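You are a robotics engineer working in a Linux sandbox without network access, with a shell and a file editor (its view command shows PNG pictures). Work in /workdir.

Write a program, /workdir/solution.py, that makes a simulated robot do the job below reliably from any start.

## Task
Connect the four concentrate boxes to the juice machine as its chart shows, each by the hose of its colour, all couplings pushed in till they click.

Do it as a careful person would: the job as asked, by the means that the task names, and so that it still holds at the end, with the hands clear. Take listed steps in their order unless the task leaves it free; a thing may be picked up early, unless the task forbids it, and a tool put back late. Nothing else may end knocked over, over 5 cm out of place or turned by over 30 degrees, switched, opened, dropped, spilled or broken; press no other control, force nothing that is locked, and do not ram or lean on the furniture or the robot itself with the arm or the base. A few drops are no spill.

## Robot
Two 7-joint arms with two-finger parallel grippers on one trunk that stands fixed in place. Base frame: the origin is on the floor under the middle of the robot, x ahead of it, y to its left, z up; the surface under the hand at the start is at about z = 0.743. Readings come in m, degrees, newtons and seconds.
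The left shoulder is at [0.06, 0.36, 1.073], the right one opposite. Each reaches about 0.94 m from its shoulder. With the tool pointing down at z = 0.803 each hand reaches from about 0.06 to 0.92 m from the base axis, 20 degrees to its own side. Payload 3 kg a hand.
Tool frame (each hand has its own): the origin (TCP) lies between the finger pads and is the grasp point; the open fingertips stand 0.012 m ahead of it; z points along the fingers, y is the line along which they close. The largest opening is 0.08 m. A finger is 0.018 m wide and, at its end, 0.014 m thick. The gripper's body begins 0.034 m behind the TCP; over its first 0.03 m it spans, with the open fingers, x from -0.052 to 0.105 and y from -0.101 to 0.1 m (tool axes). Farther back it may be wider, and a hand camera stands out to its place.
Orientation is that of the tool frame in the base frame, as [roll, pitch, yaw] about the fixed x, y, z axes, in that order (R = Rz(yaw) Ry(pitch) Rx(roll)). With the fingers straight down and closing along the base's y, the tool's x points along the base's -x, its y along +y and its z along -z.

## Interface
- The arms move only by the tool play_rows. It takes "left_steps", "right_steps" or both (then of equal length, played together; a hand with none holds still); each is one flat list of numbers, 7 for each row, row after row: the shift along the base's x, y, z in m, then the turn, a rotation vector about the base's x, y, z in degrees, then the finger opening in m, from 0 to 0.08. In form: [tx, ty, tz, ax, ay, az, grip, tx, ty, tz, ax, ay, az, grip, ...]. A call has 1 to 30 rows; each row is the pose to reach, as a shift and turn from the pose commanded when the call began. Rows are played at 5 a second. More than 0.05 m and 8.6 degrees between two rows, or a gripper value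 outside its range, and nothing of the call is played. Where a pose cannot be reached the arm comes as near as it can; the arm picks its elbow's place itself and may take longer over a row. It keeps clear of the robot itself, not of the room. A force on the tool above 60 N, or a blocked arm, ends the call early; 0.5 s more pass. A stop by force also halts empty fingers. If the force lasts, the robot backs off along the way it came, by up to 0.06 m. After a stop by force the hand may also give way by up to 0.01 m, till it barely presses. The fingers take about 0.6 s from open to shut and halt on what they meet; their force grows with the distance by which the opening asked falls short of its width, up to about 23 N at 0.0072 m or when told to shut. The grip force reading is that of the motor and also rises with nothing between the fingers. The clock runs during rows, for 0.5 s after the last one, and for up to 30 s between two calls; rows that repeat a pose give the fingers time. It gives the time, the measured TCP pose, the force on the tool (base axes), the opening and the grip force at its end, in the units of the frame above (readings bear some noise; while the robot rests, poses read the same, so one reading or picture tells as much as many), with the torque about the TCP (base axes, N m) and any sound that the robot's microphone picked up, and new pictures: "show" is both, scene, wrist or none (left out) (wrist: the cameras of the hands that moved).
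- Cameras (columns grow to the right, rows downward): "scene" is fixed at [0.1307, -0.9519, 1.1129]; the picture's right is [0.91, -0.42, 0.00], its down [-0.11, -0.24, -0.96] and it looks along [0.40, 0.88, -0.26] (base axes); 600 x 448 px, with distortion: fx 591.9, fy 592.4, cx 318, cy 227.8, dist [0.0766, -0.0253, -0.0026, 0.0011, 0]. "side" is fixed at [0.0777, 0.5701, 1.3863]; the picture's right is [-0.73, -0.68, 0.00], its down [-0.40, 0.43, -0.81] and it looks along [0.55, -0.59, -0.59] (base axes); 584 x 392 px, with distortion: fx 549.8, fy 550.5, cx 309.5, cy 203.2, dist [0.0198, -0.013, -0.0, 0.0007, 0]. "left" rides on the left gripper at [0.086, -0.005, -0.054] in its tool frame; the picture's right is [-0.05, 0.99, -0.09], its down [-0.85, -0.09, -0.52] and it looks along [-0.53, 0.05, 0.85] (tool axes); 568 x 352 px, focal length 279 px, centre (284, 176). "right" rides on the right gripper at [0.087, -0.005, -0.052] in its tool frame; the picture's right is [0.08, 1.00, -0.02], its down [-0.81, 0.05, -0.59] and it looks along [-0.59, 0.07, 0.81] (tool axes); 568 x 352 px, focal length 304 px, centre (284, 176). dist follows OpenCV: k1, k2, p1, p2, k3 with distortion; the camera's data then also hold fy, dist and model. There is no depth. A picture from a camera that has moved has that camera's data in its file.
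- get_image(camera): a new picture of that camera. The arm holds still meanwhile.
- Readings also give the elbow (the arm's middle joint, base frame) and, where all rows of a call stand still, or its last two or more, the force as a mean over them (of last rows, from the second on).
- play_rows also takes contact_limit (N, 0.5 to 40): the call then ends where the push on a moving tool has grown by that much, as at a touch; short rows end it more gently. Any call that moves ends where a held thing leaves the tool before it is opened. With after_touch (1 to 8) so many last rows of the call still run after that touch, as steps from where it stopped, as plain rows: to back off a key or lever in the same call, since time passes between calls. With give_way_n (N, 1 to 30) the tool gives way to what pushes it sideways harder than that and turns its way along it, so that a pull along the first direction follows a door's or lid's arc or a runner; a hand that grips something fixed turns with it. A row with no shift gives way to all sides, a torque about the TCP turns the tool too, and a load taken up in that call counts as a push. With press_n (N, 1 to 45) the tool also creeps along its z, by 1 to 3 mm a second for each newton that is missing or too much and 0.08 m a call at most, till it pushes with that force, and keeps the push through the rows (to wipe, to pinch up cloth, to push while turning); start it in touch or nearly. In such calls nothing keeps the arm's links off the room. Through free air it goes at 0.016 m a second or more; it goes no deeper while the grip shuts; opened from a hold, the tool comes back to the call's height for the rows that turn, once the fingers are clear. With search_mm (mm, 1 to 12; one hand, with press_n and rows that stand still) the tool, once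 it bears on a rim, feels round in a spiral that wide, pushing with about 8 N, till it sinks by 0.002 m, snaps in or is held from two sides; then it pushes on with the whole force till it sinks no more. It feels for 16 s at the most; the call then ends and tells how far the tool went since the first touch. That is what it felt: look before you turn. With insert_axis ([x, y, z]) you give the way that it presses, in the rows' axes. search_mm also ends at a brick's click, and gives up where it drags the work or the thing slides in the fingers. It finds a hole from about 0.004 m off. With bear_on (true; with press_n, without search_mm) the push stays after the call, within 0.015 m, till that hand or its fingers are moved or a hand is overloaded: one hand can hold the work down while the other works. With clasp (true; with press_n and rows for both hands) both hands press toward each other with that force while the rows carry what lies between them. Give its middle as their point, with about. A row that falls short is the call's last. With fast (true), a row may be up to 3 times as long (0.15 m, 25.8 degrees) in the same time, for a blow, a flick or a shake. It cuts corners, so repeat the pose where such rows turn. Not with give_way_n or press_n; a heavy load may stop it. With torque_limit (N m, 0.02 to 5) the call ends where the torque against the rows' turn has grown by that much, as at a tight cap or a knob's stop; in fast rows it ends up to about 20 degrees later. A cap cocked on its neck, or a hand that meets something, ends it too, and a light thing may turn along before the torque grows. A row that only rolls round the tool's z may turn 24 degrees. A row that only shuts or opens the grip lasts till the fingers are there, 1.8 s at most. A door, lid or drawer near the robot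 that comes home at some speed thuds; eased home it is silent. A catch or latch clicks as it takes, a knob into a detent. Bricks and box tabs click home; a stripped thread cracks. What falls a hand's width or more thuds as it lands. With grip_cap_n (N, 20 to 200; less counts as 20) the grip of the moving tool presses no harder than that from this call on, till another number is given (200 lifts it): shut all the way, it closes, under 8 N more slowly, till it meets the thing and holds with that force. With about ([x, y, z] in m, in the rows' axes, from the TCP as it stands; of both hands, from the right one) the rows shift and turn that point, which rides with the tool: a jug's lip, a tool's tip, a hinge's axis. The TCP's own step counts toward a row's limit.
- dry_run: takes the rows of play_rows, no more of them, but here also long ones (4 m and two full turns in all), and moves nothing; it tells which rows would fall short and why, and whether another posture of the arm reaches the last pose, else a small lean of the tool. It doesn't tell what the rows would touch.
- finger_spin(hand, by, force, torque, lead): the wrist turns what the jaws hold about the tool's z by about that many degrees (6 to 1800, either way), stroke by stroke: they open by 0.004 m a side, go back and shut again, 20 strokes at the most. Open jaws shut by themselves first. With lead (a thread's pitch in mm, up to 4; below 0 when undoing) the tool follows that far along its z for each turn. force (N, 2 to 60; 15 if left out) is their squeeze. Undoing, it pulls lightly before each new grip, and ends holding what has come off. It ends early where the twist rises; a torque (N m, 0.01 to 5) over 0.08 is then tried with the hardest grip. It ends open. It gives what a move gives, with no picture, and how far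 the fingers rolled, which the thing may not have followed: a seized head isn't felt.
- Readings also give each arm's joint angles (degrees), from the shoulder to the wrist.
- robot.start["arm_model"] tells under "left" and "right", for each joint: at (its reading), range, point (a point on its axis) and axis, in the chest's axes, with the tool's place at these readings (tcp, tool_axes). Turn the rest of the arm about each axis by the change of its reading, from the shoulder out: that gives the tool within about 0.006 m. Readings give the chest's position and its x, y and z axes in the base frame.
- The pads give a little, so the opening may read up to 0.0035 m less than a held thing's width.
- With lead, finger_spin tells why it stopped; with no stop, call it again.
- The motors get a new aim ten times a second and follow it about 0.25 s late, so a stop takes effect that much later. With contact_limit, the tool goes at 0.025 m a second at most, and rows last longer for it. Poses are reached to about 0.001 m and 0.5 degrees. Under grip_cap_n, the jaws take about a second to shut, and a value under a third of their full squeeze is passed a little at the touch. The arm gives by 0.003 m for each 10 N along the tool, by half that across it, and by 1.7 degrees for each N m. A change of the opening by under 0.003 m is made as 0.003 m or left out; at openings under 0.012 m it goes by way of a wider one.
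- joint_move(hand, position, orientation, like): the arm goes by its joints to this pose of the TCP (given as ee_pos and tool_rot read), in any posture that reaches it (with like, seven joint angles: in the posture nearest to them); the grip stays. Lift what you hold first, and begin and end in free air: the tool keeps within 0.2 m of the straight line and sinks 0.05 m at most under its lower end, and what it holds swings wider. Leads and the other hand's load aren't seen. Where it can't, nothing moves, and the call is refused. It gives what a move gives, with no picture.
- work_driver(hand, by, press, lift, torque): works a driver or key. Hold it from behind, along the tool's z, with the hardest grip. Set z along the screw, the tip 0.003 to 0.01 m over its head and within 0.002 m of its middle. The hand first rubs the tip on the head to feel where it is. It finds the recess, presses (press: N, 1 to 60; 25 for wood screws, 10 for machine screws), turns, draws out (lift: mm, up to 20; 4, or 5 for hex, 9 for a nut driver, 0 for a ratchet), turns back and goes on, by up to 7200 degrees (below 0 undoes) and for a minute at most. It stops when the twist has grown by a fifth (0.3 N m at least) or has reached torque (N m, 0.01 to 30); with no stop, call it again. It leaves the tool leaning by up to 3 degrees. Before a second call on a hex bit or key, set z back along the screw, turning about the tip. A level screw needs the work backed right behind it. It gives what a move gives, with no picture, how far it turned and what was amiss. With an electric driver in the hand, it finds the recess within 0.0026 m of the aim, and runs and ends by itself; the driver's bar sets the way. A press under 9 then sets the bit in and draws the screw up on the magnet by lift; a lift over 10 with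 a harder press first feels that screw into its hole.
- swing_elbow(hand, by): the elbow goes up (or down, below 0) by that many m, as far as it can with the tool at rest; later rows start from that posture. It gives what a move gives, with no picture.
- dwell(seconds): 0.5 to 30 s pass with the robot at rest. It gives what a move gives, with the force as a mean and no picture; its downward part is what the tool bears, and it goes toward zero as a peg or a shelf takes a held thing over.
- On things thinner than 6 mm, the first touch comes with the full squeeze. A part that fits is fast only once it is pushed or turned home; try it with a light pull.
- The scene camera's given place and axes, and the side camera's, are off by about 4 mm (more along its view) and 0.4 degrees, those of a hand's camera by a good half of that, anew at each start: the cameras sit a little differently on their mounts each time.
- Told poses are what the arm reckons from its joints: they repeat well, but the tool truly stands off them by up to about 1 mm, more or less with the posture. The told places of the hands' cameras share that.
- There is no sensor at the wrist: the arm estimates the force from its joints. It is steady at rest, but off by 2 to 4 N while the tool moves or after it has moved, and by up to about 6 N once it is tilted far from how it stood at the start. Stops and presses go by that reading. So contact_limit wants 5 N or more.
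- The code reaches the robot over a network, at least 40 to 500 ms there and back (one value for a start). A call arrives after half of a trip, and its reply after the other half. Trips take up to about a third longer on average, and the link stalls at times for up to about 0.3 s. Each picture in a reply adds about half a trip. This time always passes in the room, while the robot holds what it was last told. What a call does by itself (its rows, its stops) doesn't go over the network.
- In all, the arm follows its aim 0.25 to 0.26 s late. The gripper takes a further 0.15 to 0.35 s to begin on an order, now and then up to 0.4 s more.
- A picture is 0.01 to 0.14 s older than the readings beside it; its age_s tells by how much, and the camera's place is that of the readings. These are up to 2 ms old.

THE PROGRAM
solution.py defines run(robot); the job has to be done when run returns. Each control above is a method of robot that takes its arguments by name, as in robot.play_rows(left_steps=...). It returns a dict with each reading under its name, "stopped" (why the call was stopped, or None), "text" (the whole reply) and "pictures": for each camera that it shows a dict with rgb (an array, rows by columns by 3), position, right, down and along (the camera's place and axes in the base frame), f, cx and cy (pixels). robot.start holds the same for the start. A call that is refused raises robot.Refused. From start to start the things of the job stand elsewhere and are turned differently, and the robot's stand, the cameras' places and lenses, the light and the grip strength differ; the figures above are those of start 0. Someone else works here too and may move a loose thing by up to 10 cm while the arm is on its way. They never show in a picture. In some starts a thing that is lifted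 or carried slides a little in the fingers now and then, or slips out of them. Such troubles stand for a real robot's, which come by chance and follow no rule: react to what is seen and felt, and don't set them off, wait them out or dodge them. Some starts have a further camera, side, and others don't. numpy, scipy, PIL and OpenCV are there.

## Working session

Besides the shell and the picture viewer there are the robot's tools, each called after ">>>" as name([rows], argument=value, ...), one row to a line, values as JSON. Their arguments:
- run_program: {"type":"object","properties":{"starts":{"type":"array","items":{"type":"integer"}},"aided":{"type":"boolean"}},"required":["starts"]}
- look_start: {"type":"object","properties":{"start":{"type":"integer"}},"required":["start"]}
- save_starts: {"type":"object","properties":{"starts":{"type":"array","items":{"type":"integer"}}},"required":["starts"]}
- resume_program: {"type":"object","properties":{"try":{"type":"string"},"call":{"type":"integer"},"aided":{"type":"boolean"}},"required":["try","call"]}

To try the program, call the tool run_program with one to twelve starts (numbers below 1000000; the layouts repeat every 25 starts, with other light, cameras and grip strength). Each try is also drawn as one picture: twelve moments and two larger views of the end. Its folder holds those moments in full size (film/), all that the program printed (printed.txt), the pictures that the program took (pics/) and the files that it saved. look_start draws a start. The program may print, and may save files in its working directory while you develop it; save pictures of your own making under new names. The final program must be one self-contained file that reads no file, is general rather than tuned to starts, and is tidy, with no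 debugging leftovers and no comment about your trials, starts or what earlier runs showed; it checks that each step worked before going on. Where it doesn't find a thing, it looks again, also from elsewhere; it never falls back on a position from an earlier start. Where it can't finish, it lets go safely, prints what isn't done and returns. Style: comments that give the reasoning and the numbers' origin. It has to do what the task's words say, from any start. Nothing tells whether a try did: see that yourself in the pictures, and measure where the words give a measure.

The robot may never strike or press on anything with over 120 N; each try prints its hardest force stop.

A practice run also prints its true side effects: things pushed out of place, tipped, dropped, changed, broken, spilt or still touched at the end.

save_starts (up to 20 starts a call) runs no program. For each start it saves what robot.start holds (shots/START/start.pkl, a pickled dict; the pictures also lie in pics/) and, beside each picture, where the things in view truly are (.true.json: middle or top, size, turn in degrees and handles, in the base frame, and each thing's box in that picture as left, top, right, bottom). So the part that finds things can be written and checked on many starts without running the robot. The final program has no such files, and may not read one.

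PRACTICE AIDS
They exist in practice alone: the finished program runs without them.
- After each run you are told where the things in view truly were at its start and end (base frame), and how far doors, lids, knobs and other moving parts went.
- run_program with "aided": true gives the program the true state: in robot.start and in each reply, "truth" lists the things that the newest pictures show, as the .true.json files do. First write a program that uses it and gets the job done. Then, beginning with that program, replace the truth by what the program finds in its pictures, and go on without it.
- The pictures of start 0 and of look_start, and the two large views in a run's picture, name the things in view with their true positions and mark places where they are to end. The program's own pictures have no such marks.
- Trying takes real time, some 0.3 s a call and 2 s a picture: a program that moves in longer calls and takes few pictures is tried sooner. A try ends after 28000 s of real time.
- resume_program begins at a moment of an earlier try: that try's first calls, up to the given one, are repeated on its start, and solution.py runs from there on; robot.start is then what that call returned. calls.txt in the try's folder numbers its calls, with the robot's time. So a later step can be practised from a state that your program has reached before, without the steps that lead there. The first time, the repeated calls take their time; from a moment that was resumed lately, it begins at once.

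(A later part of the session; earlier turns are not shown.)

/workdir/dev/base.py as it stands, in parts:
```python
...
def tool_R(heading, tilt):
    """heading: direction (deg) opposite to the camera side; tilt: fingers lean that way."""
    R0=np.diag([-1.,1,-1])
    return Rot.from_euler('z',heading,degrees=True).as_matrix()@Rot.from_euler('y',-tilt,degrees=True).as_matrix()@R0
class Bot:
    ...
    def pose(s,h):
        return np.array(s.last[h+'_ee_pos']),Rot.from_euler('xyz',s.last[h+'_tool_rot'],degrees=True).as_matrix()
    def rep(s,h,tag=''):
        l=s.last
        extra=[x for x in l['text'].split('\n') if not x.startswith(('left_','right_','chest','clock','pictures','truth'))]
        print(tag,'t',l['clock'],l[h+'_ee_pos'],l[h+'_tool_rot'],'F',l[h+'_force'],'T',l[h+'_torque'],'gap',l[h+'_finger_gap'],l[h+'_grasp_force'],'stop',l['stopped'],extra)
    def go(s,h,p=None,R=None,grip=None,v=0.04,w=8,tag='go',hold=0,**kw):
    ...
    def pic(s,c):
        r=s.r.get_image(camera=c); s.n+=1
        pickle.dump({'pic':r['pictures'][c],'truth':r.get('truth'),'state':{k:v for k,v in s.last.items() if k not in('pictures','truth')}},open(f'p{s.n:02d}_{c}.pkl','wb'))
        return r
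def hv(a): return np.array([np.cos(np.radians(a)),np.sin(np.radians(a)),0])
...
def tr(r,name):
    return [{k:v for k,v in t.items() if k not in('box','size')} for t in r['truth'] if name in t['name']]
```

View /workdir/view/a.png

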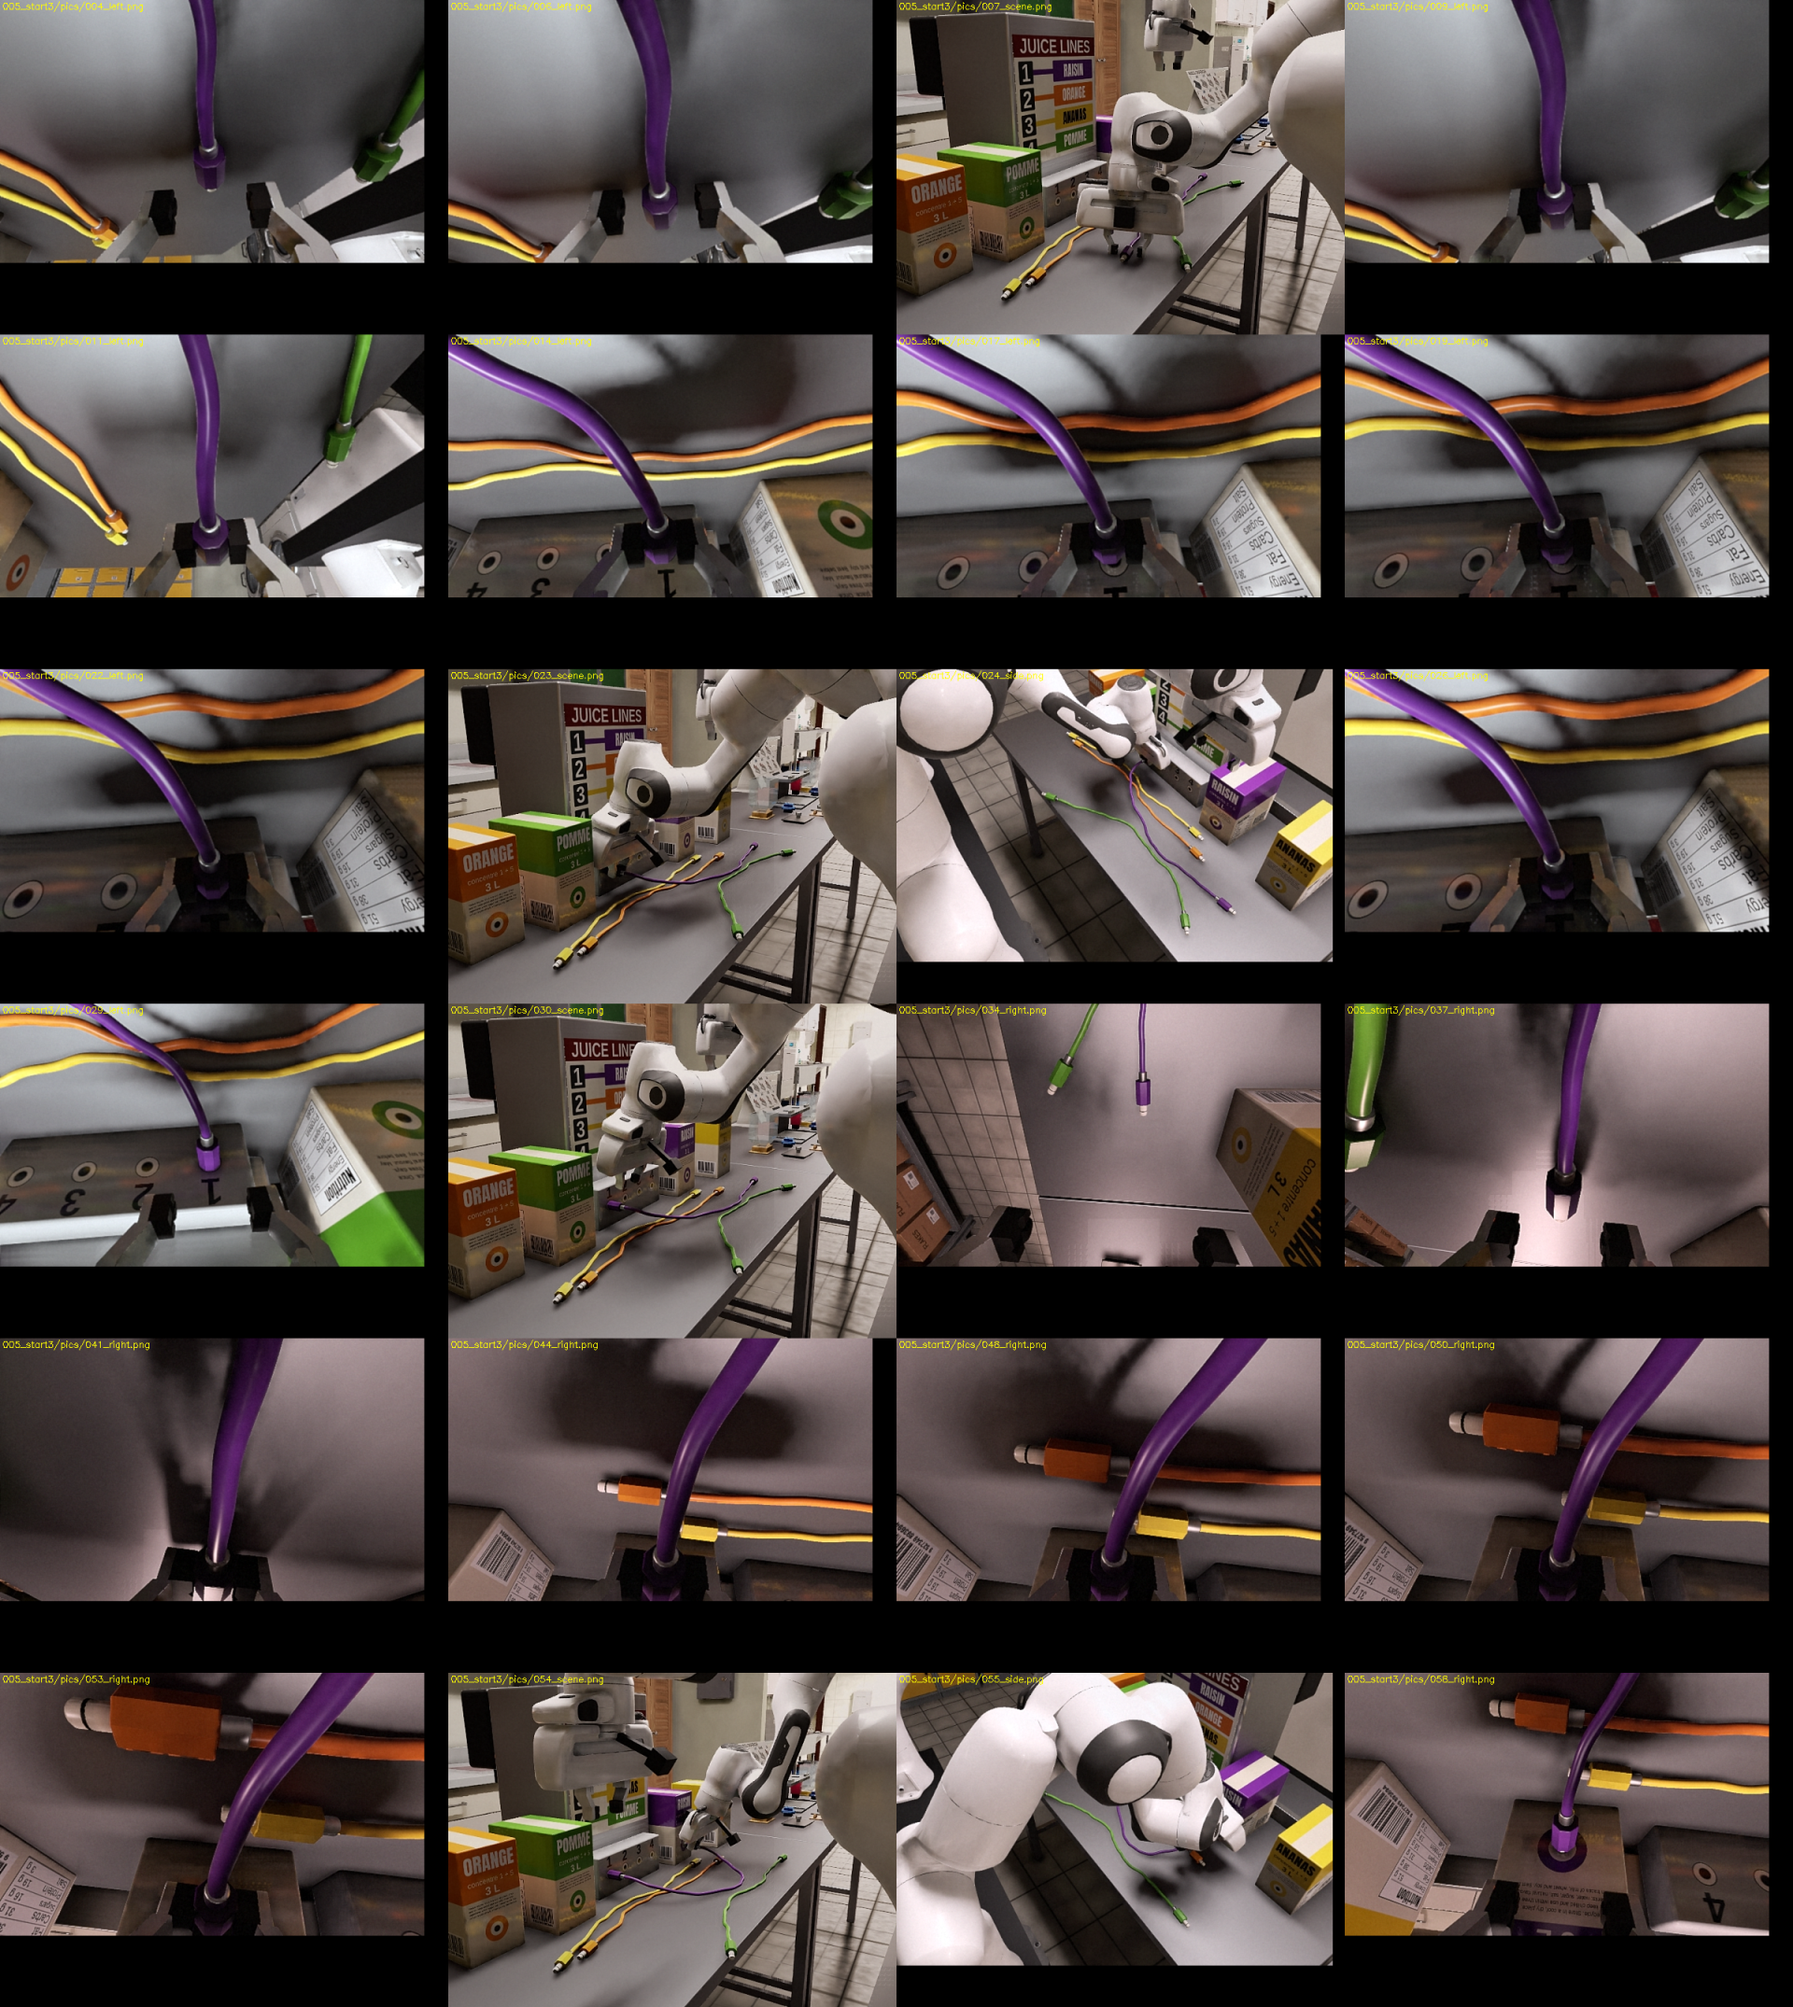

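```bash
cd /workdir && sed -i "s/if not x.startswith(('left_','right_','chest','clock','pictures','truth'))/if not x.startswith(('left','right','chest','clock','pictures','truth','stopped'))/; s/'stop',l\['stopped'\]/'stop',(l['stopped'] or '')[:70]/" dev/base.py && cat dev/base.py > solution.py; cat >> solution.py <<'E'
def run(robot):
    b=Bot(robot); h='right'
    first=abs(robot.start['pictures']['left']['f']-262.6)<.1
    z0=tr(robot.start,'box')[0]['foot_top_z'][0]; print('z0',z0)
    if first:
        for hd,t,z in((0,0,.03),(0,25,.03),(0,32,.04),(0,45,.06),(0,70,.11),(90,-35,.04),(90,-50,.04),(90,-65,.06),(90,-80,.1)):
            p=np.array([.48,-.68,z0]); b.go(h,p+Z*(z+.08),tool_R(hd,t),grip=0.018); b.go(h,p+Z*z,tool_R(hd,t)); b.go(h,p,tool_R(hd,t),contact_limit=5,v=.004,tag=f'TOUCH {t}'); b.go(h,p+Z*(z+.08))
        b.go(h,[.5,-.5,1.0],tool_R(0,0))
    t=tr(robot.start,'pine')[0]; a=t['yaw']+90; n=hv(a); s=np.array(t['centre'])-n*.08; s[2]=z0+.07
    b.go(h,s-n*.1+Z*.15,tool_R(a,45),grip=0.05); b.go(h,s-n*.05,tool_R(a,45)); b.go(h,s-n*.02,tool_R(a,45))
    for i in range(8):
        b.go(h,s+n*(-.012+i*.01),tool_R(a,45),v=.004,tag='push')
    print(tr(b.pic(h),'pine')); b.go(h,s-n*.1+Z*.1)
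    h='left'
    t=tr(robot.start,'orange con')[0]; print(t); a=t['yaw']+90; n=hv(a); l=hv(a+90); s=np.array(t['centre'])-n*.065-l*.0525; s[2]=z0+.165
    b.go(h,s-l*.022+Z*.1,tool_R(a,0),grip=0); b.go(h,s-l*.022,tool_R(a,0),contact_limit=8)
    for i in range(5):
        b.go(h,s+l*(.0+i*.025),tool_R(a,0),v=.004,tag='push'); print(tr(b.pic('scene'),'orange con'))
    b.go(h,b.pose(h)[0]-l*.03,v=.005); b.go(h,b.pose(h)[0]+Z*.1)
E
```

```text
(no output)
```

>>> run_program(starts=[3,28,53,78,103,128], aided=true)

```text
start 3: the program ran to its end; ended at 105 s after 64 calls; force stops 3, the hardest at 60 N; side effects: none; picture: runs/006_start3/film.png
truly, at the start (base frame, m): orange hose middle [0.612, -0.062, 0.745]; orange coupling middle [0.577, 0.219, 0.75], turned -175.0 degrees; orange coupling middle [0.616, -0.347, 0.75], turned 136.0 degrees; green hose middle [0.495, -0.212, 0.745]; green coupling middle [0.388, 0.042, 0.75], turned 119.0 degrees; green coupling middle [0.47, -0.48, 0.75], turned -22.0 degrees; purple hose middle [0.548, -0.214, 0.745]; purple coupling middle [0.496, 0.066, 0.75], turned 146.0 degrees; purple coupling middle [0.574, -0.499, 0.75], turned 159.0 degrees; yellow hose middle [0.64, -0.009, 0.745]; yellow coupling middle [0.583, 0.268, 0.75], turned -175.0 degrees; yellow coupling middle [0.659, -0.293, 0.75], turned 167.0 degrees; apple concentrate box middle [0.747, 0.147, 0.836], turned -86.0 degrees; grape concentrate box middle [0.778, -0.309, 0.836], turned -85.0 degrees; orange concentrate box middle [0.777, 0.295, 0.836], turned -91.0 degrees; pineapple concentrate box middle [0.77, -0.527, 0.836], turned -86.0 degrees
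truly, at the end (base frame, m): orange hose middle [0.612, -0.062, 0.745]; orange coupling middle [0.577, 0.219, 0.75], turned -175.0 degrees; orange coupling middle [0.616, -0.347, 0.75], turned 136.0 degrees; green hose middle [0.495, -0.212, 0.745]; green coupling middle [0.388, 0.042, 0.75], turned 119.0 degrees; green coupling middle [0.47, -0.48, 0.75], turned -22.0 degrees; purple hose middle [0.548, -0.214, 0.745]; purple coupling middle [0.496, 0.066, 0.75], turned 146.0 degrees; purple coupling middle [0.574, -0.499, 0.75], turned 159.0 degrees; yellow hose middle [0.64, -0.009, 0.745]; yellow coupling middle [0.583, 0.268, 0.75], turned -175.0 degrees; yellow coupling middle [0.659, -0.293, 0.75], turned 167.0 degrees; orange concentrate box middle [0.782, 0.392, 0.836], turned -115.0 degrees; pineapple concentrate box middle [0.819, -0.522, 0.836], turned -88.0 degrees; apple concentrate box middle [0.747, 0.147, 0.836], turned -86.0 degrees; grape concentrate box middle [0.778, -0.309, 0.836], turned -85.0 degrees
': [0.741, 0.931]}]
go t 84.3 [0.592, -0.5381, 0.9082] [-179.8, 43.0, -177.4] F [-0.6, -2.2, 0.7] T [0.36, 0.07, -0.08] gap 0.0498 0.0 stop  ['stops so far: 2, the hardest at 60 N']
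{'name': 'orange concentrate box', 'centre': [0.777, 0.295, 0.836], 'yaw': -91.0, 'tilt': 0, 'foot_top_z': [0.741, 0.931]}
go t 85.6 [0.7107, 0.2208, 1.0067] [-179.9, 0.1, 178.8] F [-0.1, -0.1, 0.2] T [0.09, -0.1, -0.11] gap 0.0 20.9 stop  ['stops so far: 2, the hardest at 60 N']
go t 90.3 [0.7105, 0.2217, 0.9114] [179.7, 0.0, 179.2] F [-0.5, -0.6, 1.0] T [0.21, 0.08, 0.16] gap 0.0 21.4 stop stopped in row 3 (left hand): the force on the tool changed by as much ['stops so far: 2, the hardest at 60 N']
push t 92.2 [0.7105, 0.2376, 0.9136] [179.4, 0.6, 178.7] F [-5.4, -11.2, 11.9] T [0.6, -0.19, -0.1] gap 0.0 21.0 stop  ['stops so far: 2, the hardest at 60 N']
[{'name': 'orange concentrate box', 'centre': [0.777, 0.306, 0.836], 'yaw': -95.0, 'tilt': 0, 'foot_top_z': [0.741, 0.931]}]
push t 94.6 [0.711, 0.2654, 0.9121] [179.6, 0.6, 178.8] F [-14.4, -15.5, 26.1] T [0.78, -0.64, 0.09] gap 0.0 21.1 stop  ['stops so far: 2, the hardest at 60 N']
[{'name': 'orange concentrate box', 'centre': [0.772, 0.33, 0.836], 'yaw': -101.0, 'tilt': 0, 'foot_top_z': [0.741, 0.931]}]
push t 97.0 [0.7144, 0.2942, 0.9121] [179.7, 0.7, 179.3] F [-12.3, -15.2, 35.0] T [1.15, -0.71, 0.0] gap 0.0 21.3 stop  ['stops so far: 2, the hardest at 60 N']
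[{'name': 'orange concentrate box', 'centre': [0.774, 0.357, 0.836], 'yaw': -105.0, 'tilt': 0, 'foot_top_z': [0.741, 0.931]}]
push t 98.2 [0.7146, 0.2975, 0.9112] [179.1, 0.9, 179.5] F [0.6, -1.2, 0.3] T [0.2, 0.14, -0.06] gap 0.0 20.5 stop stopped in row 3 (left hand): the force on the tool passed its limit a ['stops so far: 3, the hardest at 60 N']
[{'name': 'orange concentrate box', 'centre': [0.774, 0.36, 0.836], 'yaw': -106.0, 'tilt': 0, 'foot_top_z': [0.741, 0.931]}]
push t 101.4 [0.7132, 0.3393, 0.9123] [179.9, 0.4, 178.6] F [-6.0, -8.2, 11.0] T [0.64, -0.34, 0.01] gap 0.0 0.0 stop  ['stops so far: 3, the hardest at 60 N']
[{'name': 'orange concentrate box', 'centre': [0.782, 0.392, 0.836], 'yaw': -115.0, 'tilt': 0, 'foot_top_z': [0.741, 0.931]}]
go t 103.7 [0.7126, 0.3132, 0.9056] [-179.6, -0.2, 178.6] F [0.1, 0.2, 0.5] T [0.23, 0.04, -0.1] gap 0.0 0.0 stop  ['stops so far: 3, the hardest at 60 N']
go t 104.9 [0.7123, 0.3134, 1.0055] [-179.6, -0.2, 178.7] F [0.1, -0.6, 0.3] T [0.24, -0.06, -0.04] gap 0.0 0.0 stop  ['stops so far: 3, the hardest at 60 N']

start 28: the program ran to its end; ended at 39 s after 27 calls; force stops 2, the hardest at 80 N; side effects: none; picture: runs/006_start28/film.png
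truly, at the start (base frame, m): orange hose middle [0.615, -0.06, 0.745]; orange coupling middle [0.574, 0.216, 0.75], turned -160.0 degrees; orange coupling middle [0.616, -0.343, 0.75], turned -60.0 degrees; green hose middle [0.499, -0.211, 0.745]; green coupling middle [0.389, 0.042, 0.75], turned 59.0 degrees; green coupling middle [0.467, -0.469, 0.75], turned -43.0 degrees; purple hose middle [0.549, -0.215, 0.745]; purple coupling middle [0.495, 0.066, 0.75], turned 110.0 degrees; purple coupling middle [0.571, -0.499, 0.75], turned 136.0 degrees; yellow hose middle [0.644, -0.012, 0.745]; yellow coupling middle [0.584, 0.256, 0.75], turned -148.0 degrees; yellow coupling middle [0.661, -0.292, 0.75], turned -168.0 degrees; apple concentrate box middle [0.747, 0.147, 0.836], turned -86.0 degrees; orange concentrate box middle [0.777, 0.295, 0.836], turned -91.0 degrees; grape concentrate box middle [0.778, -0.309, 0.836], turned -85.0 degrees; pineapple concentrate box middle [0.77, -0.527, 0.836], turned -86.0 degrees
truly, at the end (base frame, m): orange hose middle [0.615, -0.06, 0.745]; orange coupling middle [0.574, 0.216, 0.75], turned -160.0 degrees; orange coupling middle [0.616, -0.343, 0.75], turned -60.0 degrees; green hose middle [0.499, -0.211, 0.745]; green coupling middle [0.389, 0.042, 0.75], turned 59.0 degrees; green coupling middle [0.467, -0.469, 0.75], turned -43.0 degrees; purple hose middle [0.549, -0.215, 0.745]; purple coupling middle [0.495, 0.066, 0.75], turned 110.0 degrees; purple coupling middle [0.571, -0.499, 0.75], turned 136.0 degrees; yellow hose middle [0.644, -0.012, 0.745]; yellow coupling middle [0.584, 0.256, 0.75], turned -148.0 degrees; yellow coupling middle [0.661, -0.292, 0.75], turned -168.0 degrees; orange concentrate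 box middle [0.783, 0.394, 0.836], turned -113.0 degrees; pineapple concentrate box middle [0.819, -0.522, 0.836], turned -88.0 degrees; apple concentrate box middle [0.747, 0.147, 0.836], turned -86.0 degrees; grape concentrate box middle [0.778, -0.309, 0.836], turned -85.0 degrees
t_top_z': [0.741, 0.931]}]
go t 17.4 [0.5915, -0.539, 0.9111] [-179.3, 43.7, -177.1] F [-0.6, 1.1, 1.8] T [0.06, 0.25, -0.08] gap 0.05 0.1 stop  ['stops so far: 1, the hardest at 80 N']
{'name': 'orange concentrate box', 'centre': [0.777, 0.295, 0.836], 'yaw': -91.0, 'tilt': 0, 'foot_top_z': [0.741, 0.931]}
go t 18.8 [0.71, 0.2221, 1.0064] [-180.0, 0.2, 178.8] F [0.0, 0.4, -1.0] T [0.01, 0.03, -0.02] gap 0.0 23.7 stop  ['stops so far: 1, the hardest at 80 N']
go t 23.8 [0.7106, 0.221, 0.91] [-179.9, 0.1, 179.0] F [0.2, -0.4, 0.3] T [0.24, 0.08, 0.21] gap 0.0 23.7 stop stopped in row 3 (left hand): the force on the tool changed by as much ['stops so far: 1, the hardest at 80 N']
push t 25.6 [0.7114, 0.2374, 0.9128] [179.6, 0.6, 178.9] F [-5.9, -10.0, 10.6] T [0.4, -0.18, 0.1] gap 0.0 23.7 stop  ['stops so far: 1, the hardest at 80 N']
[{'name': 'orange concentrate box', 'centre': [0.778, 0.306, 0.836], 'yaw': -95.0, 'tilt': 0, 'foot_top_z': [0.741, 0.931]}]
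push t 28.2 [0.7119, 0.2665, 0.9123] [179.3, 0.6, 178.9] F [-9.3, -13.1, 20.5] T [0.73, -0.26, 0.17] gap 0.0 23.3 stop  ['stops so far: 1, the hardest at 80 N']
[{'name': 'orange concentrate box', 'centre': [0.773, 0.332, 0.836], 'yaw': -100.0, 'tilt': 0, 'foot_top_z': [0.741, 0.931]}]
push t 30.5 [0.7133, 0.293, 0.9127] [179.5, 0.7, 179.0] F [-10.9, -13.1, 32.0] T [1.21, -0.44, 0.08] gap 0.0 23.5 stop  ['stops so far: 1, the hardest at 80 N']
[{'name': 'orange concentrate box', 'centre': [0.775, 0.356, 0.836], 'yaw': -103.0, 'tilt': 0, 'foot_top_z': [0.741, 0.931]}]
push t 32.7 [0.7146, 0.3108, 0.9112] [178.6, 1.0, 179.1] F [-1.3, -3.1, 0.9] T [0.21, -0.03, 0.1] gap 0.0 24.2 stop stopped in row 7 (left hand): the force on the tool passed its limit a ['stops so far: 2, the hardest at 80 N']
[{'name': 'orange concentrate box', 'centre': [0.777, 0.372, 0.836], 'yaw': -106.0, 'tilt': 0, 'foot_top_z': [0.741, 0.931]}]
push t 35.4 [0.7134, 0.3395, 0.9127] [-179.7, 0.5, 178.8] F [-5.0, -8.0, 12.1] T [0.54, -0.16, 0.05] gap 0.0 0.1 stop  ['stops so far: 2, the hardest at 80 N']
[{'name': 'orange concentrate box', 'centre': [0.783, 0.394, 0.836], 'yaw': -113.0, 'tilt': 0, 'foot_top_z': [0.741, 0.931]}]
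go t 37.8 [0.7124, 0.3141, 0.9062] [-179.2, -0.3, 179.0] F [0.5, -0.5, -1.7] T [0.17, 0.35, 0.07] gap 0.0 0.0 stop  ['stops so far: 2, the hardest at 80 N']
go t 39.0 [0.7122, 0.3143, 1.0059] [-179.2, -0.4, 179.0] F [-0.9, 0.0, -0.9] T [0.22, -0.11, 0.02] gap 0.0 0.1 stop  ['stops so far: 2, the hardest at 80 N']

start 53: the program ran to its end; ended at 42 s after 27 calls; force stops 2, the hardest at 64 N; side effects: none; picture: runs/006_start53/film.png
truly, at the start (base frame, m): orange hose middle [0.614, -0.063, 0.745]; orange coupling middle [0.576, 0.215, 0.75], turned -166.0 degrees; orange coupling middle [0.616, -0.348, 0.75], turned 136.0 degrees; green hose middle [0.498, -0.21, 0.745]; green coupling middle [0.388, 0.042, 0.75], turned 72.0 degrees; green coupling middle [0.468, -0.474, 0.75], turned -34.0 degrees; purple hose middle [0.548, -0.212, 0.745]; purple coupling middle [0.495, 0.068, 0.75], turned 150.0 degrees; purple coupling middle [0.572, -0.497, 0.75], turned 148.0 degrees; yellow hose middle [0.646, -0.013, 0.745]; yellow coupling middle [0.585, 0.257, 0.75], turned -150.0 degrees; yellow coupling middle [0.66, -0.296, 0.75], turned 179.0 degrees; apple concentrate box middle [0.747, 0.147, 0.836], turned -86.0 degrees; grape concentrate box middle [0.778, -0.308, 0.836], turned -85.0 degrees; orange concentrate box middle [0.777, 0.296, 0.836], turned -91.0 degrees; pineapple concentrate box middle [0.77, -0.527, 0.836], turned -86.0 degrees
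truly, at the end (base frame, m): orange hose middle [0.614, -0.063, 0.745]; orange coupling middle [0.576, 0.215, 0.75], turned -166.0 degrees; orange coupling middle [0.616, -0.348, 0.75], turned 136.0 degrees; green hose middle [0.498, -0.21, 0.745]; green coupling middle [0.388, 0.042, 0.75], turned 72.0 degrees; green coupling middle [0.468, -0.474, 0.75], turned -34.0 degrees; purple hose middle [0.548, -0.212, 0.745]; purple coupling middle [0.495, 0.068, 0.75], turned 150.0 degrees; purple coupling middle [0.572, -0.497, 0.75], turned 148.0 degrees; yellow hose middle [0.646, -0.013, 0.745]; yellow coupling middle [0.585, 0.257, 0.75], turned -150.0 degrees; yellow coupling middle [0.66, -0.296, 0.75], turned 179.0 degrees; orange concentrate box middle [0.783, 0.395, 0.836], turned -116.0 degrees; apple concentrate box middle [0.747, 0.147, 0.836], turned -86.0 degrees; pineapple concentrate box middle [0.819, -0.522, 0.836], turned -88.0 degrees; grape concentrate box middle [0.778, -0.308, 0.836], turned -85.0 degrees
': [0.741, 0.931]}]
go t 17.9 [0.5914, -0.5385, 0.9102] [-179.4, 43.6, -177.1] F [0.5, 1.8, -1.3] T [-0.08, -0.24, -0.23] gap 0.0499 0.0 stop  ['stops so far: 1, the hardest at 64 N']
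{'name': 'orange concentrate box', 'centre': [0.777, 0.296, 0.836], 'yaw': -91.0, 'tilt': 0, 'foot_top_z': [0.741, 0.931]}
go t 19.8 [0.7109, 0.2228, 1.0061] [180.0, 0.0, 178.8] F [0.8, -0.7, 1.2] T [0.08, 0.19, -0.19] gap 0.0 44.6 stop  ['stops so far: 1, the hardest at 64 N']
go t 24.9 [0.711, 0.2215, 0.9097] [179.9, 0.0, 179.3] F [1.4, 0.7, 3.1] T [0.08, 0.26, 0.05] gap 0.0 45.4 stop stopped in row 3 (left hand): the force on the tool changed by as much ['stops so far: 1, the hardest at 64 N']
push t 26.8 [0.7103, 0.239, 0.9133] [179.3, 0.7, 178.6] F [-4.4, -12.5, 11.7] T [0.91, -0.01, -0.04] gap 0.0 45.2 stop  ['stops so far: 1, the hardest at 64 N']
[{'name': 'orange concentrate box', 'centre': [0.777, 0.306, 0.836], 'yaw': -95.0, 'tilt': 0, 'foot_top_z': [0.741, 0.931]}]
push t 29.6 [0.7104, 0.2672, 0.9124] [179.6, 0.8, 179.2] F [-11.6, -16.1, 27.0] T [1.28, -0.76, -0.26] gap 0.0 44.5 stop  ['stops so far: 1, the hardest at 64 N']
[{'name': 'orange concentrate box', 'centre': [0.772, 0.33, 0.836], 'yaw': -102.0, 'tilt': 0, 'foot_top_z': [0.741, 0.931]}]
push t 31.5 [0.7109, 0.2697, 0.9129] [179.0, 1.2, 178.8] F [1.8, -1.1, 1.6] T [0.16, 0.18, -0.12] gap 0.0038 0.1 stop stopped in row 5 (left hand): the force on the tool passed its limit a ['stops so far: 2, the hardest at 64 N']
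[{'name': 'orange concentrate box', 'centre': [0.771, 0.337, 0.836], 'yaw': -104.0, 'tilt': 0, 'foot_top_z': [0.741, 0.931]}]
push t 35.2 [0.7131, 0.3163, 0.9153] [179.6, 0.5, 178.6] F [-6.1, -13.9, 16.6] T [0.88, -0.19, 0.01] gap 0.0 0.1 stop  ['stops so far: 2, the hardest at 64 N']
[{'name': 'orange concentrate box', 'centre': [0.775, 0.372, 0.836], 'yaw': -111.0, 'tilt': 0, 'foot_top_z': [0.741, 0.931]}]
push t 37.9 [0.7137, 0.3441, 0.9125] [179.6, 0.7, 179.2] F [-11.2, -13.5, 28.0] T [1.48, -0.54, 0.05] gap 0.0 0.1 stop  ['stops so far: 2, the hardest at 64 N']
[{'name': 'orange concentrate box', 'centre': [0.783, 0.395, 0.836], 'yaw': -116.0, 'tilt': 0, 'foot_top_z': [0.741, 0.931]}]
go t 40.4 [0.7122, 0.322, 0.8975] [-179.6, -0.8, 179.5] F [2.2, 5.4, 5.7] T [0.38, 0.19, 0.14] gap 0.0 0.1 stop  ['stops so far: 2, the hardest at 64 N']
go t 41.8 [0.7116, 0.3206, 0.9949] [-179.0, -1.0, 179.3] F [1.7, -0.2, -1.7] T [0.18, 0.3, -0.15] gap 0.0 0.1 stop  ['stops so far: 2, the hardest at 64 N']

start 78: the program ran to its end; ended at 39 s after 27 calls; force stops 2, the hardest at 67 N; side effects: none; picture: runs/006_start78/film.png
truly, at the start (base frame, m): orange hose middle [0.61, -0.063, 0.745]; orange coupling middle [0.577, 0.219, 0.75], turned -177.0 degrees; orange coupling middle [0.616, -0.348, 0.75], turned 146.0 degrees; green hose middle [0.495, -0.212, 0.745]; green coupling middle [0.388, 0.042, 0.75], turned 128.0 degrees; green coupling middle [0.471, -0.482, 0.75], turned -17.0 degrees; purple hose middle [0.548, -0.214, 0.745]; purple coupling middle [0.496, 0.067, 0.75], turned 153.0 degrees; purple coupling middle [0.574, -0.498, 0.75], turned 162.0 degrees; yellow hose middle [0.639, -0.007, 0.745]; yellow coupling middle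 [0.583, 0.269, 0.75], turned -176.0 degrees; yellow coupling middle [0.659, -0.291, 0.75], turned 170.0 degrees; apple concentrate box middle [0.747, 0.147, 0.836], turned -86.0 degrees; orange concentrate box middle [0.777, 0.295, 0.836], turned -91.0 degrees; grape concentrate box middle [0.778, -0.309, 0.836], turned -85.0 degrees; pineapple concentrate box middle [0.77, -0.527, 0.836], turned -86.0 degrees
truly, at the end (base frame, m): orange hose middle [0.61, -0.063, 0.745]; orange coupling middle [0.577, 0.219, 0.75], turned -177.0 degrees; orange coupling middle [0.616, -0.348, 0.75], turned 146.0 degrees; green hose middle [0.495, -0.212, 0.745]; green coupling middle [0.388, 0.042, 0.75], turned 128.0 degrees; green coupling middle [0.471, -0.482, 0.75], turned -17.0 degrees; purple hose middle [0.548, -0.214, 0.745]; purple coupling middle [0.496, 0.067, 0.75], turned 153.0 degrees; purple coupling middle [0.574, -0.498, 0.75], turned 162.0 degrees; yellow hose middle [0.639, -0.007, 0.745]; yellow coupling middle [0.583, 0.269, 0.75], turned -176.0 degrees; yellow coupling middle [0.659, -0.291, 0.75], turned 170.0 degrees; orange concentrate box middle [0.778, 0.391, 0.836], turned -122.0 degrees; apple concentrate box middle [0.747, 0.147, 0.836], turned -86.0 degrees; pineapple concentrate box middle [0.819, -0.522, 0.836], turned -88.0 degrees; grape concentrate box middle [0.778, -0.309, 0.836], turned -85.0 degrees
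t_top_z': [0.741, 0.931]}]
go t 16.7 [0.5918, -0.5388, 0.9114] [-179.7, 44.1, -177.3] F [0.6, 0.0, -1.7] T [-0.03, -0.16, -0.1] gap 0.05 0.1 stop  ['stops so far: 1, the hardest at 67 N']
{'name': 'orange concentrate box', 'centre': [0.777, 0.295, 0.836], 'yaw': -91.0, 'tilt': 0, 'foot_top_z': [0.741, 0.931]}
go t 18.1 [0.7112, 0.2215, 1.0055] [179.9, 0.0, 179.0] F [0.6, -1.0, -0.3] T [0.27, 0.0, 0.06] gap 0.0 33.7 stop  ['stops so far: 1, the hardest at 67 N']
go t 23.1 [0.7108, 0.2218, 0.9103] [180.0, 0.0, 179.0] F [0.5, -0.7, 1.6] T [0.0, 0.02, 0.13] gap 0.0 34.2 stop stopped in row 3 (left hand): the force on the tool changed by as much ['stops so far: 1, the hardest at 67 N']
push t 24.9 [0.7104, 0.2355, 0.9138] [179.4, 0.8, 178.5] F [-5.7, -13.6, 13.5] T [0.74, -0.08, -0.07] gap 0.0 33.9 stop  ['stops so far: 1, the hardest at 67 N']
[{'name': 'orange concentrate box', 'centre': [0.777, 0.303, 0.836], 'yaw': -95.0, 'tilt': 0, 'foot_top_z': [0.741, 0.931]}]
push t 27.6 [0.7102, 0.2639, 0.9133] [179.5, 0.9, 179.2] F [-13.7, -19.2, 24.7] T [1.04, -0.48, 0.24] gap 0.0 34.1 stop  ['stops so far: 1, the hardest at 67 N']
[{'name': 'orange concentrate box', 'centre': [0.772, 0.327, 0.836], 'yaw': -102.0, 'tilt': 0, 'foot_top_z': [0.741, 0.931]}]
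push t 29.4 [0.7106, 0.2712, 0.9132] [179.1, 1.0, 179.2] F [-4.0, -6.5, 5.4] T [0.38, 0.01, 0.05] gap 0.0095 0.1 stop stopped in row 5 (left hand): the force on the tool passed its limit a ['stops so far: 2, the hardest at 67 N']
[{'name': 'orange concentrate box', 'centre': [0.77, 0.338, 0.836], 'yaw': -105.0, 'tilt': 0, 'foot_top_z': [0.741, 0.931]}]
push t 32.8 [0.7123, 0.3157, 0.9128] [179.5, 0.6, 178.8] F [-8.7, -12.4, 14.9] T [0.64, -0.3, 0.14] gap 0.0 0.1 stop  ['stops so far: 2, the hardest at 67 N']
[{'name': 'orange concentrate box', 'centre': [0.77, 0.371, 0.836], 'yaw': -118.0, 'tilt': 0, 'foot_top_z': [0.741, 0.931]}]
push t 35.3 [0.7131, 0.3421, 0.9128] [179.6, 0.7, 178.9] F [-14.7, -14.0, 27.5] T [0.88, -0.82, 0.06] gap 0.0 0.0 stop  ['stops so far: 2, the hardest at 67 N']
[{'name': 'orange concentrate box', 'centre': [0.778, 0.391, 0.836], 'yaw': -122.0, 'tilt': 0, 'foot_top_z': [0.741, 0.931]}]
go t 37.6 [0.713, 0.3197, 0.898] [-179.2, -0.8, 179.1] F [0.7, 1.7, 0.9] T [0.02, 0.2, -0.02] gap 0.0 0.1 stop  ['stops so far: 2, the hardest at 67 N']
go t 38.8 [0.7128, 0.32, 0.9977] [-179.1, -0.8, 179.1] F [1.7, -0.1, -1.0] T [-0.01, 0.23, 0.07] gap 0.0 0.1 stop  ['stops so far: 2, the hardest at 67 N']

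start 103: the program ran to its end; ended at 41 s after 27 calls; force stops 2, the hardest at 75 N; side effects: none; picture: runs/006_start103/film.png
truly, at the start (base frame, m): orange hose middle [0.615, -0.062, 0.745]; orange coupling middle [0.575, 0.213, 0.75], turned -157.0 degrees; orange coupling middle [0.616, -0.345, 0.75], turned 158.0 degrees; green hose middle [0.499, -0.211, 0.745]; green coupling middle [0.389, 0.042, 0.75], turned 81.0 degrees; green coupling middle [0.467, -0.471, 0.75], turned -39.0 degrees; purple hose middle [0.549, -0.215, 0.745]; purple coupling middle [0.495, 0.066, 0.75], turned 114.0 degrees; purple coupling middle [0.571, -0.499, 0.75], turned 141.0 degrees; yellow hose middle [0.644, -0.011, 0.745]; yellow coupling middle [0.584, 0.258, 0.75], turned -150.0 degrees; yellow coupling middle [0.661, -0.292, 0.75], turned -173.0 degrees; apple concentrate box middle [0.747, 0.147, 0.836], turned -86.0 degrees; orange concentrate box middle [0.777, 0.295, 0.836], turned -91.0 degrees; grape concentrate box middle [0.778, -0.309, 0.836], turned -85.0 degrees; pineapple concentrate box middle [0.77, -0.527, 0.836], turned -86.0 degrees
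truly, at the end (base frame, m): orange hose middle [0.615, -0.062, 0.745]; orange coupling middle [0.575, 0.213, 0.75], turned -157.0 degrees; orange coupling middle [0.616, -0.345, 0.75], turned 158.0 degrees; green hose middle [0.499, -0.211, 0.745]; green coupling middle [0.389, 0.042, 0.75], turned 81.0 degrees; green coupling middle [0.467, -0.471, 0.75], turned -39.0 degrees; purple hose middle [0.549, -0.215, 0.745]; purple coupling middle [0.495, 0.066, 0.75], turned 114.0 degrees; purple coupling middle [0.571, -0.499, 0.75], turned 141.0 degrees; yellow hose middle [0.644, -0.011, 0.745]; yellow coupling middle [0.584, 0.258, 0.75], turned -150.0 degrees; yellow coupling middle [0.661, -0.292, 0.75], turned -173.0 degrees; orange concentrate box middle [0.779, 0.393, 0.836], turned -122.0 degrees; apple concentrate box middle [0.747, 0.147, 0.836], turned -86.0 degrees; pineapple concentrate box middle [0.818, -0.521, 0.836], turned -88.0 degrees; grape concentrate box middle [0.778, -0.309, 0.836], turned -85.0 degrees
': [0.741, 0.931]}]
go t 17.7 [0.5918, -0.5387, 0.9106] [-179.6, 44.3, -177.1] F [2.0, -1.9, -0.1] T [-0.16, -0.03, 0.11] gap 0.05 0.2 stop  ['stops so far: 1, the hardest at 75 N']
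{'name': 'orange concentrate box', 'centre': [0.777, 0.295, 0.836], 'yaw': -91.0, 'tilt': 0, 'foot_top_z': [0.741, 0.931]}
go t 19.4 [0.7113, 0.222, 1.0066] [180.0, -0.1, 178.9] F [-1.2, -1.2, 0.1] T [-0.05, 0.0, 0.05] gap 0.0 50.2 stop  ['stops so far: 1, the hardest at 75 N']
go t 24.3 [0.7103, 0.2217, 0.9104] [179.9, 0.1, 179.0] F [-1.2, 0.7, 1.1] T [0.04, -0.13, 0.16] gap 0.0 50.4 stop stopped in row 3 (left hand): the force on the tool changed by as much ['stops so far: 1, the hardest at 75 N']
push t 26.2 [0.7105, 0.2354, 0.9145] [179.6, 0.9, 178.6] F [-7.9, -14.1, 11.5] T [0.53, -0.34, -0.03] gap 0.0 50.0 stop  ['stops so far: 1, the hardest at 75 N']
[{'name': 'orange concentrate box', 'centre': [0.777, 0.303, 0.836], 'yaw': -94.0, 'tilt': 0, 'foot_top_z': [0.741, 0.931]}]
push t 29.0 [0.7111, 0.266, 0.913] [179.1, 0.9, 178.9] F [-14.6, -15.3, 27.3] T [0.81, -0.66, 0.07] gap 0.0 49.9 stop  ['stops so far: 1, the hardest at 75 N']
[{'name': 'orange concentrate box', 'centre': [0.772, 0.329, 0.836], 'yaw': -102.0, 'tilt': 0, 'foot_top_z': [0.741, 0.931]}]
push t 31.1 [0.7129, 0.2764, 0.9109] [178.6, 1.0, 179.0] F [-0.8, -0.8, 1.1] T [0.1, 0.1, 0.05] gap 0.0 49.5 stop stopped in row 6 (left hand): the force on the tool passed its limit a ['stops so far: 2, the hardest at 75 N']
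[{'name': 'orange concentrate box', 'centre': [0.77, 0.34, 0.836], 'yaw': -105.0, 'tilt': 0, 'foot_top_z': [0.741, 0.931]}]
push t 34.2 [0.7106, 0.313, 0.9131] [179.8, 0.4, 178.6] F [-10.5, -11.0, 11.4] T [0.29, -0.47, 0.11] gap 0.0 0.0 stop  ['stops so far: 2, the hardest at 75 N']
[{'name': 'orange concentrate box', 'centre': [0.77, 0.369, 0.836], 'yaw': -115.0, 'tilt': 0, 'foot_top_z': [0.741, 0.931]}]
push t 36.9 [0.7124, 0.3437, 0.9092] [179.7, 0.7, 179.0] F [-13.0, -11.5, 16.7] T [0.67, -0.49, 0.15] gap 0.0 0.0 stop  ['stops so far: 2, the hardest at 75 N']
[{'name': 'orange concentrate box', 'centre': [0.779, 0.393, 0.836], 'yaw': -122.0, 'tilt': 0, 'foot_top_z': [0.741, 0.931]}]
go t 39.2 [0.7135, 0.3189, 0.8999] [-179.4, -0.7, 179.0] F [-0.6, -1.3, 1.5] T [-0.01, 0.13, -0.03] gap 0.0 0.1 stop  ['stops so far: 2, the hardest at 75 N']
go t 40.5 [0.713, 0.3191, 0.9993] [-179.3, -0.7, 179.0] F [-1.4, -0.8, -1.1] T [0.13, -0.14, -0.06] gap 0.0 0.1 stop  ['stops so far: 2, the hardest at 75 N']

start 128: the program crashed; ended at 0 s after 0 calls; force stops 0; side effects: none; picture: runs/006_start128/film.png
truly, at the start (base frame, m): orange hose middle [0.607, -0.063, 0.745]; orange coupling middle [0.58, 0.221, 0.75], turned 177.0 degrees; orange coupling middle [0.616, -0.349, 0.75], turned 119.0 degrees; green hose middle [0.492, -0.213, 0.745]; green coupling middle [0.388, 0.042, 0.75], turned 159.0 degrees; green coupling middle [0.478, -0.488, 0.75], turned 19.0 degrees; purple hose middle [0.548, -0.211, 0.745]; purple coupling middle [0.496, 0.068, 0.75], turned 167.0 degrees; purple coupling middle [0.577, -0.496, 0.75], turned 168.0 degrees; yellow hose middle [0.638, -0.009, 0.745]; yellow coupling middle [0.583, 0.269, 0.75], turned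 180.0 degrees; yellow coupling middle [0.658, -0.294, 0.75], turned 165.0 degrees; grape concentrate box middle [0.778, -0.308, 0.836], turned -85.0 degrees; apple concentrate box middle [0.747, 0.147, 0.836], turned -86.0 degrees
truly, at the end (base frame, m): orange hose middle [0.607, -0.063, 0.745]; orange coupling middle [0.58, 0.221, 0.75], turned 177.0 degrees; orange coupling middle [0.616, -0.349, 0.75], turned 119.0 degrees; green hose middle [0.492, -0.213, 0.745]; green coupling middle [0.388, 0.042, 0.75], turned 159.0 degrees; green coupling middle [0.478, -0.488, 0.75], turned 19.0 degrees; purple hose middle [0.548, -0.211, 0.745]; purple coupling middle [0.496, 0.068, 0.75], turned 167.0 degrees; purple coupling middle [0.577, -0.496, 0.75], turned 168.0 degrees; yellow hose middle [0.638, -0.009, 0.745]; yellow coupling middle [0.583, 0.269, 0.75], turned 180.0 degrees; yellow coupling middle [0.658, -0.294, 0.75], turned 165.0 degrees; grape concentrate box middle [0.778, -0.308, 0.836], turned -85.0 degrees; apple concentrate box middle [0.747, 0.147, 0.836], turned -86.0 degrees
z0 0.741
Traceback (most recent call last):
  File "solution.py", line 46, in run
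    t=tr(robot.start,'pine')[0]; a=t['yaw']+90; n=hv(a); s=np.array(t['centre'])-n*.08; s[2]=z0+.07
      ~~~~~~~~~~~~~~~~~~~~~~^^^
IndexError: list index out of range
```

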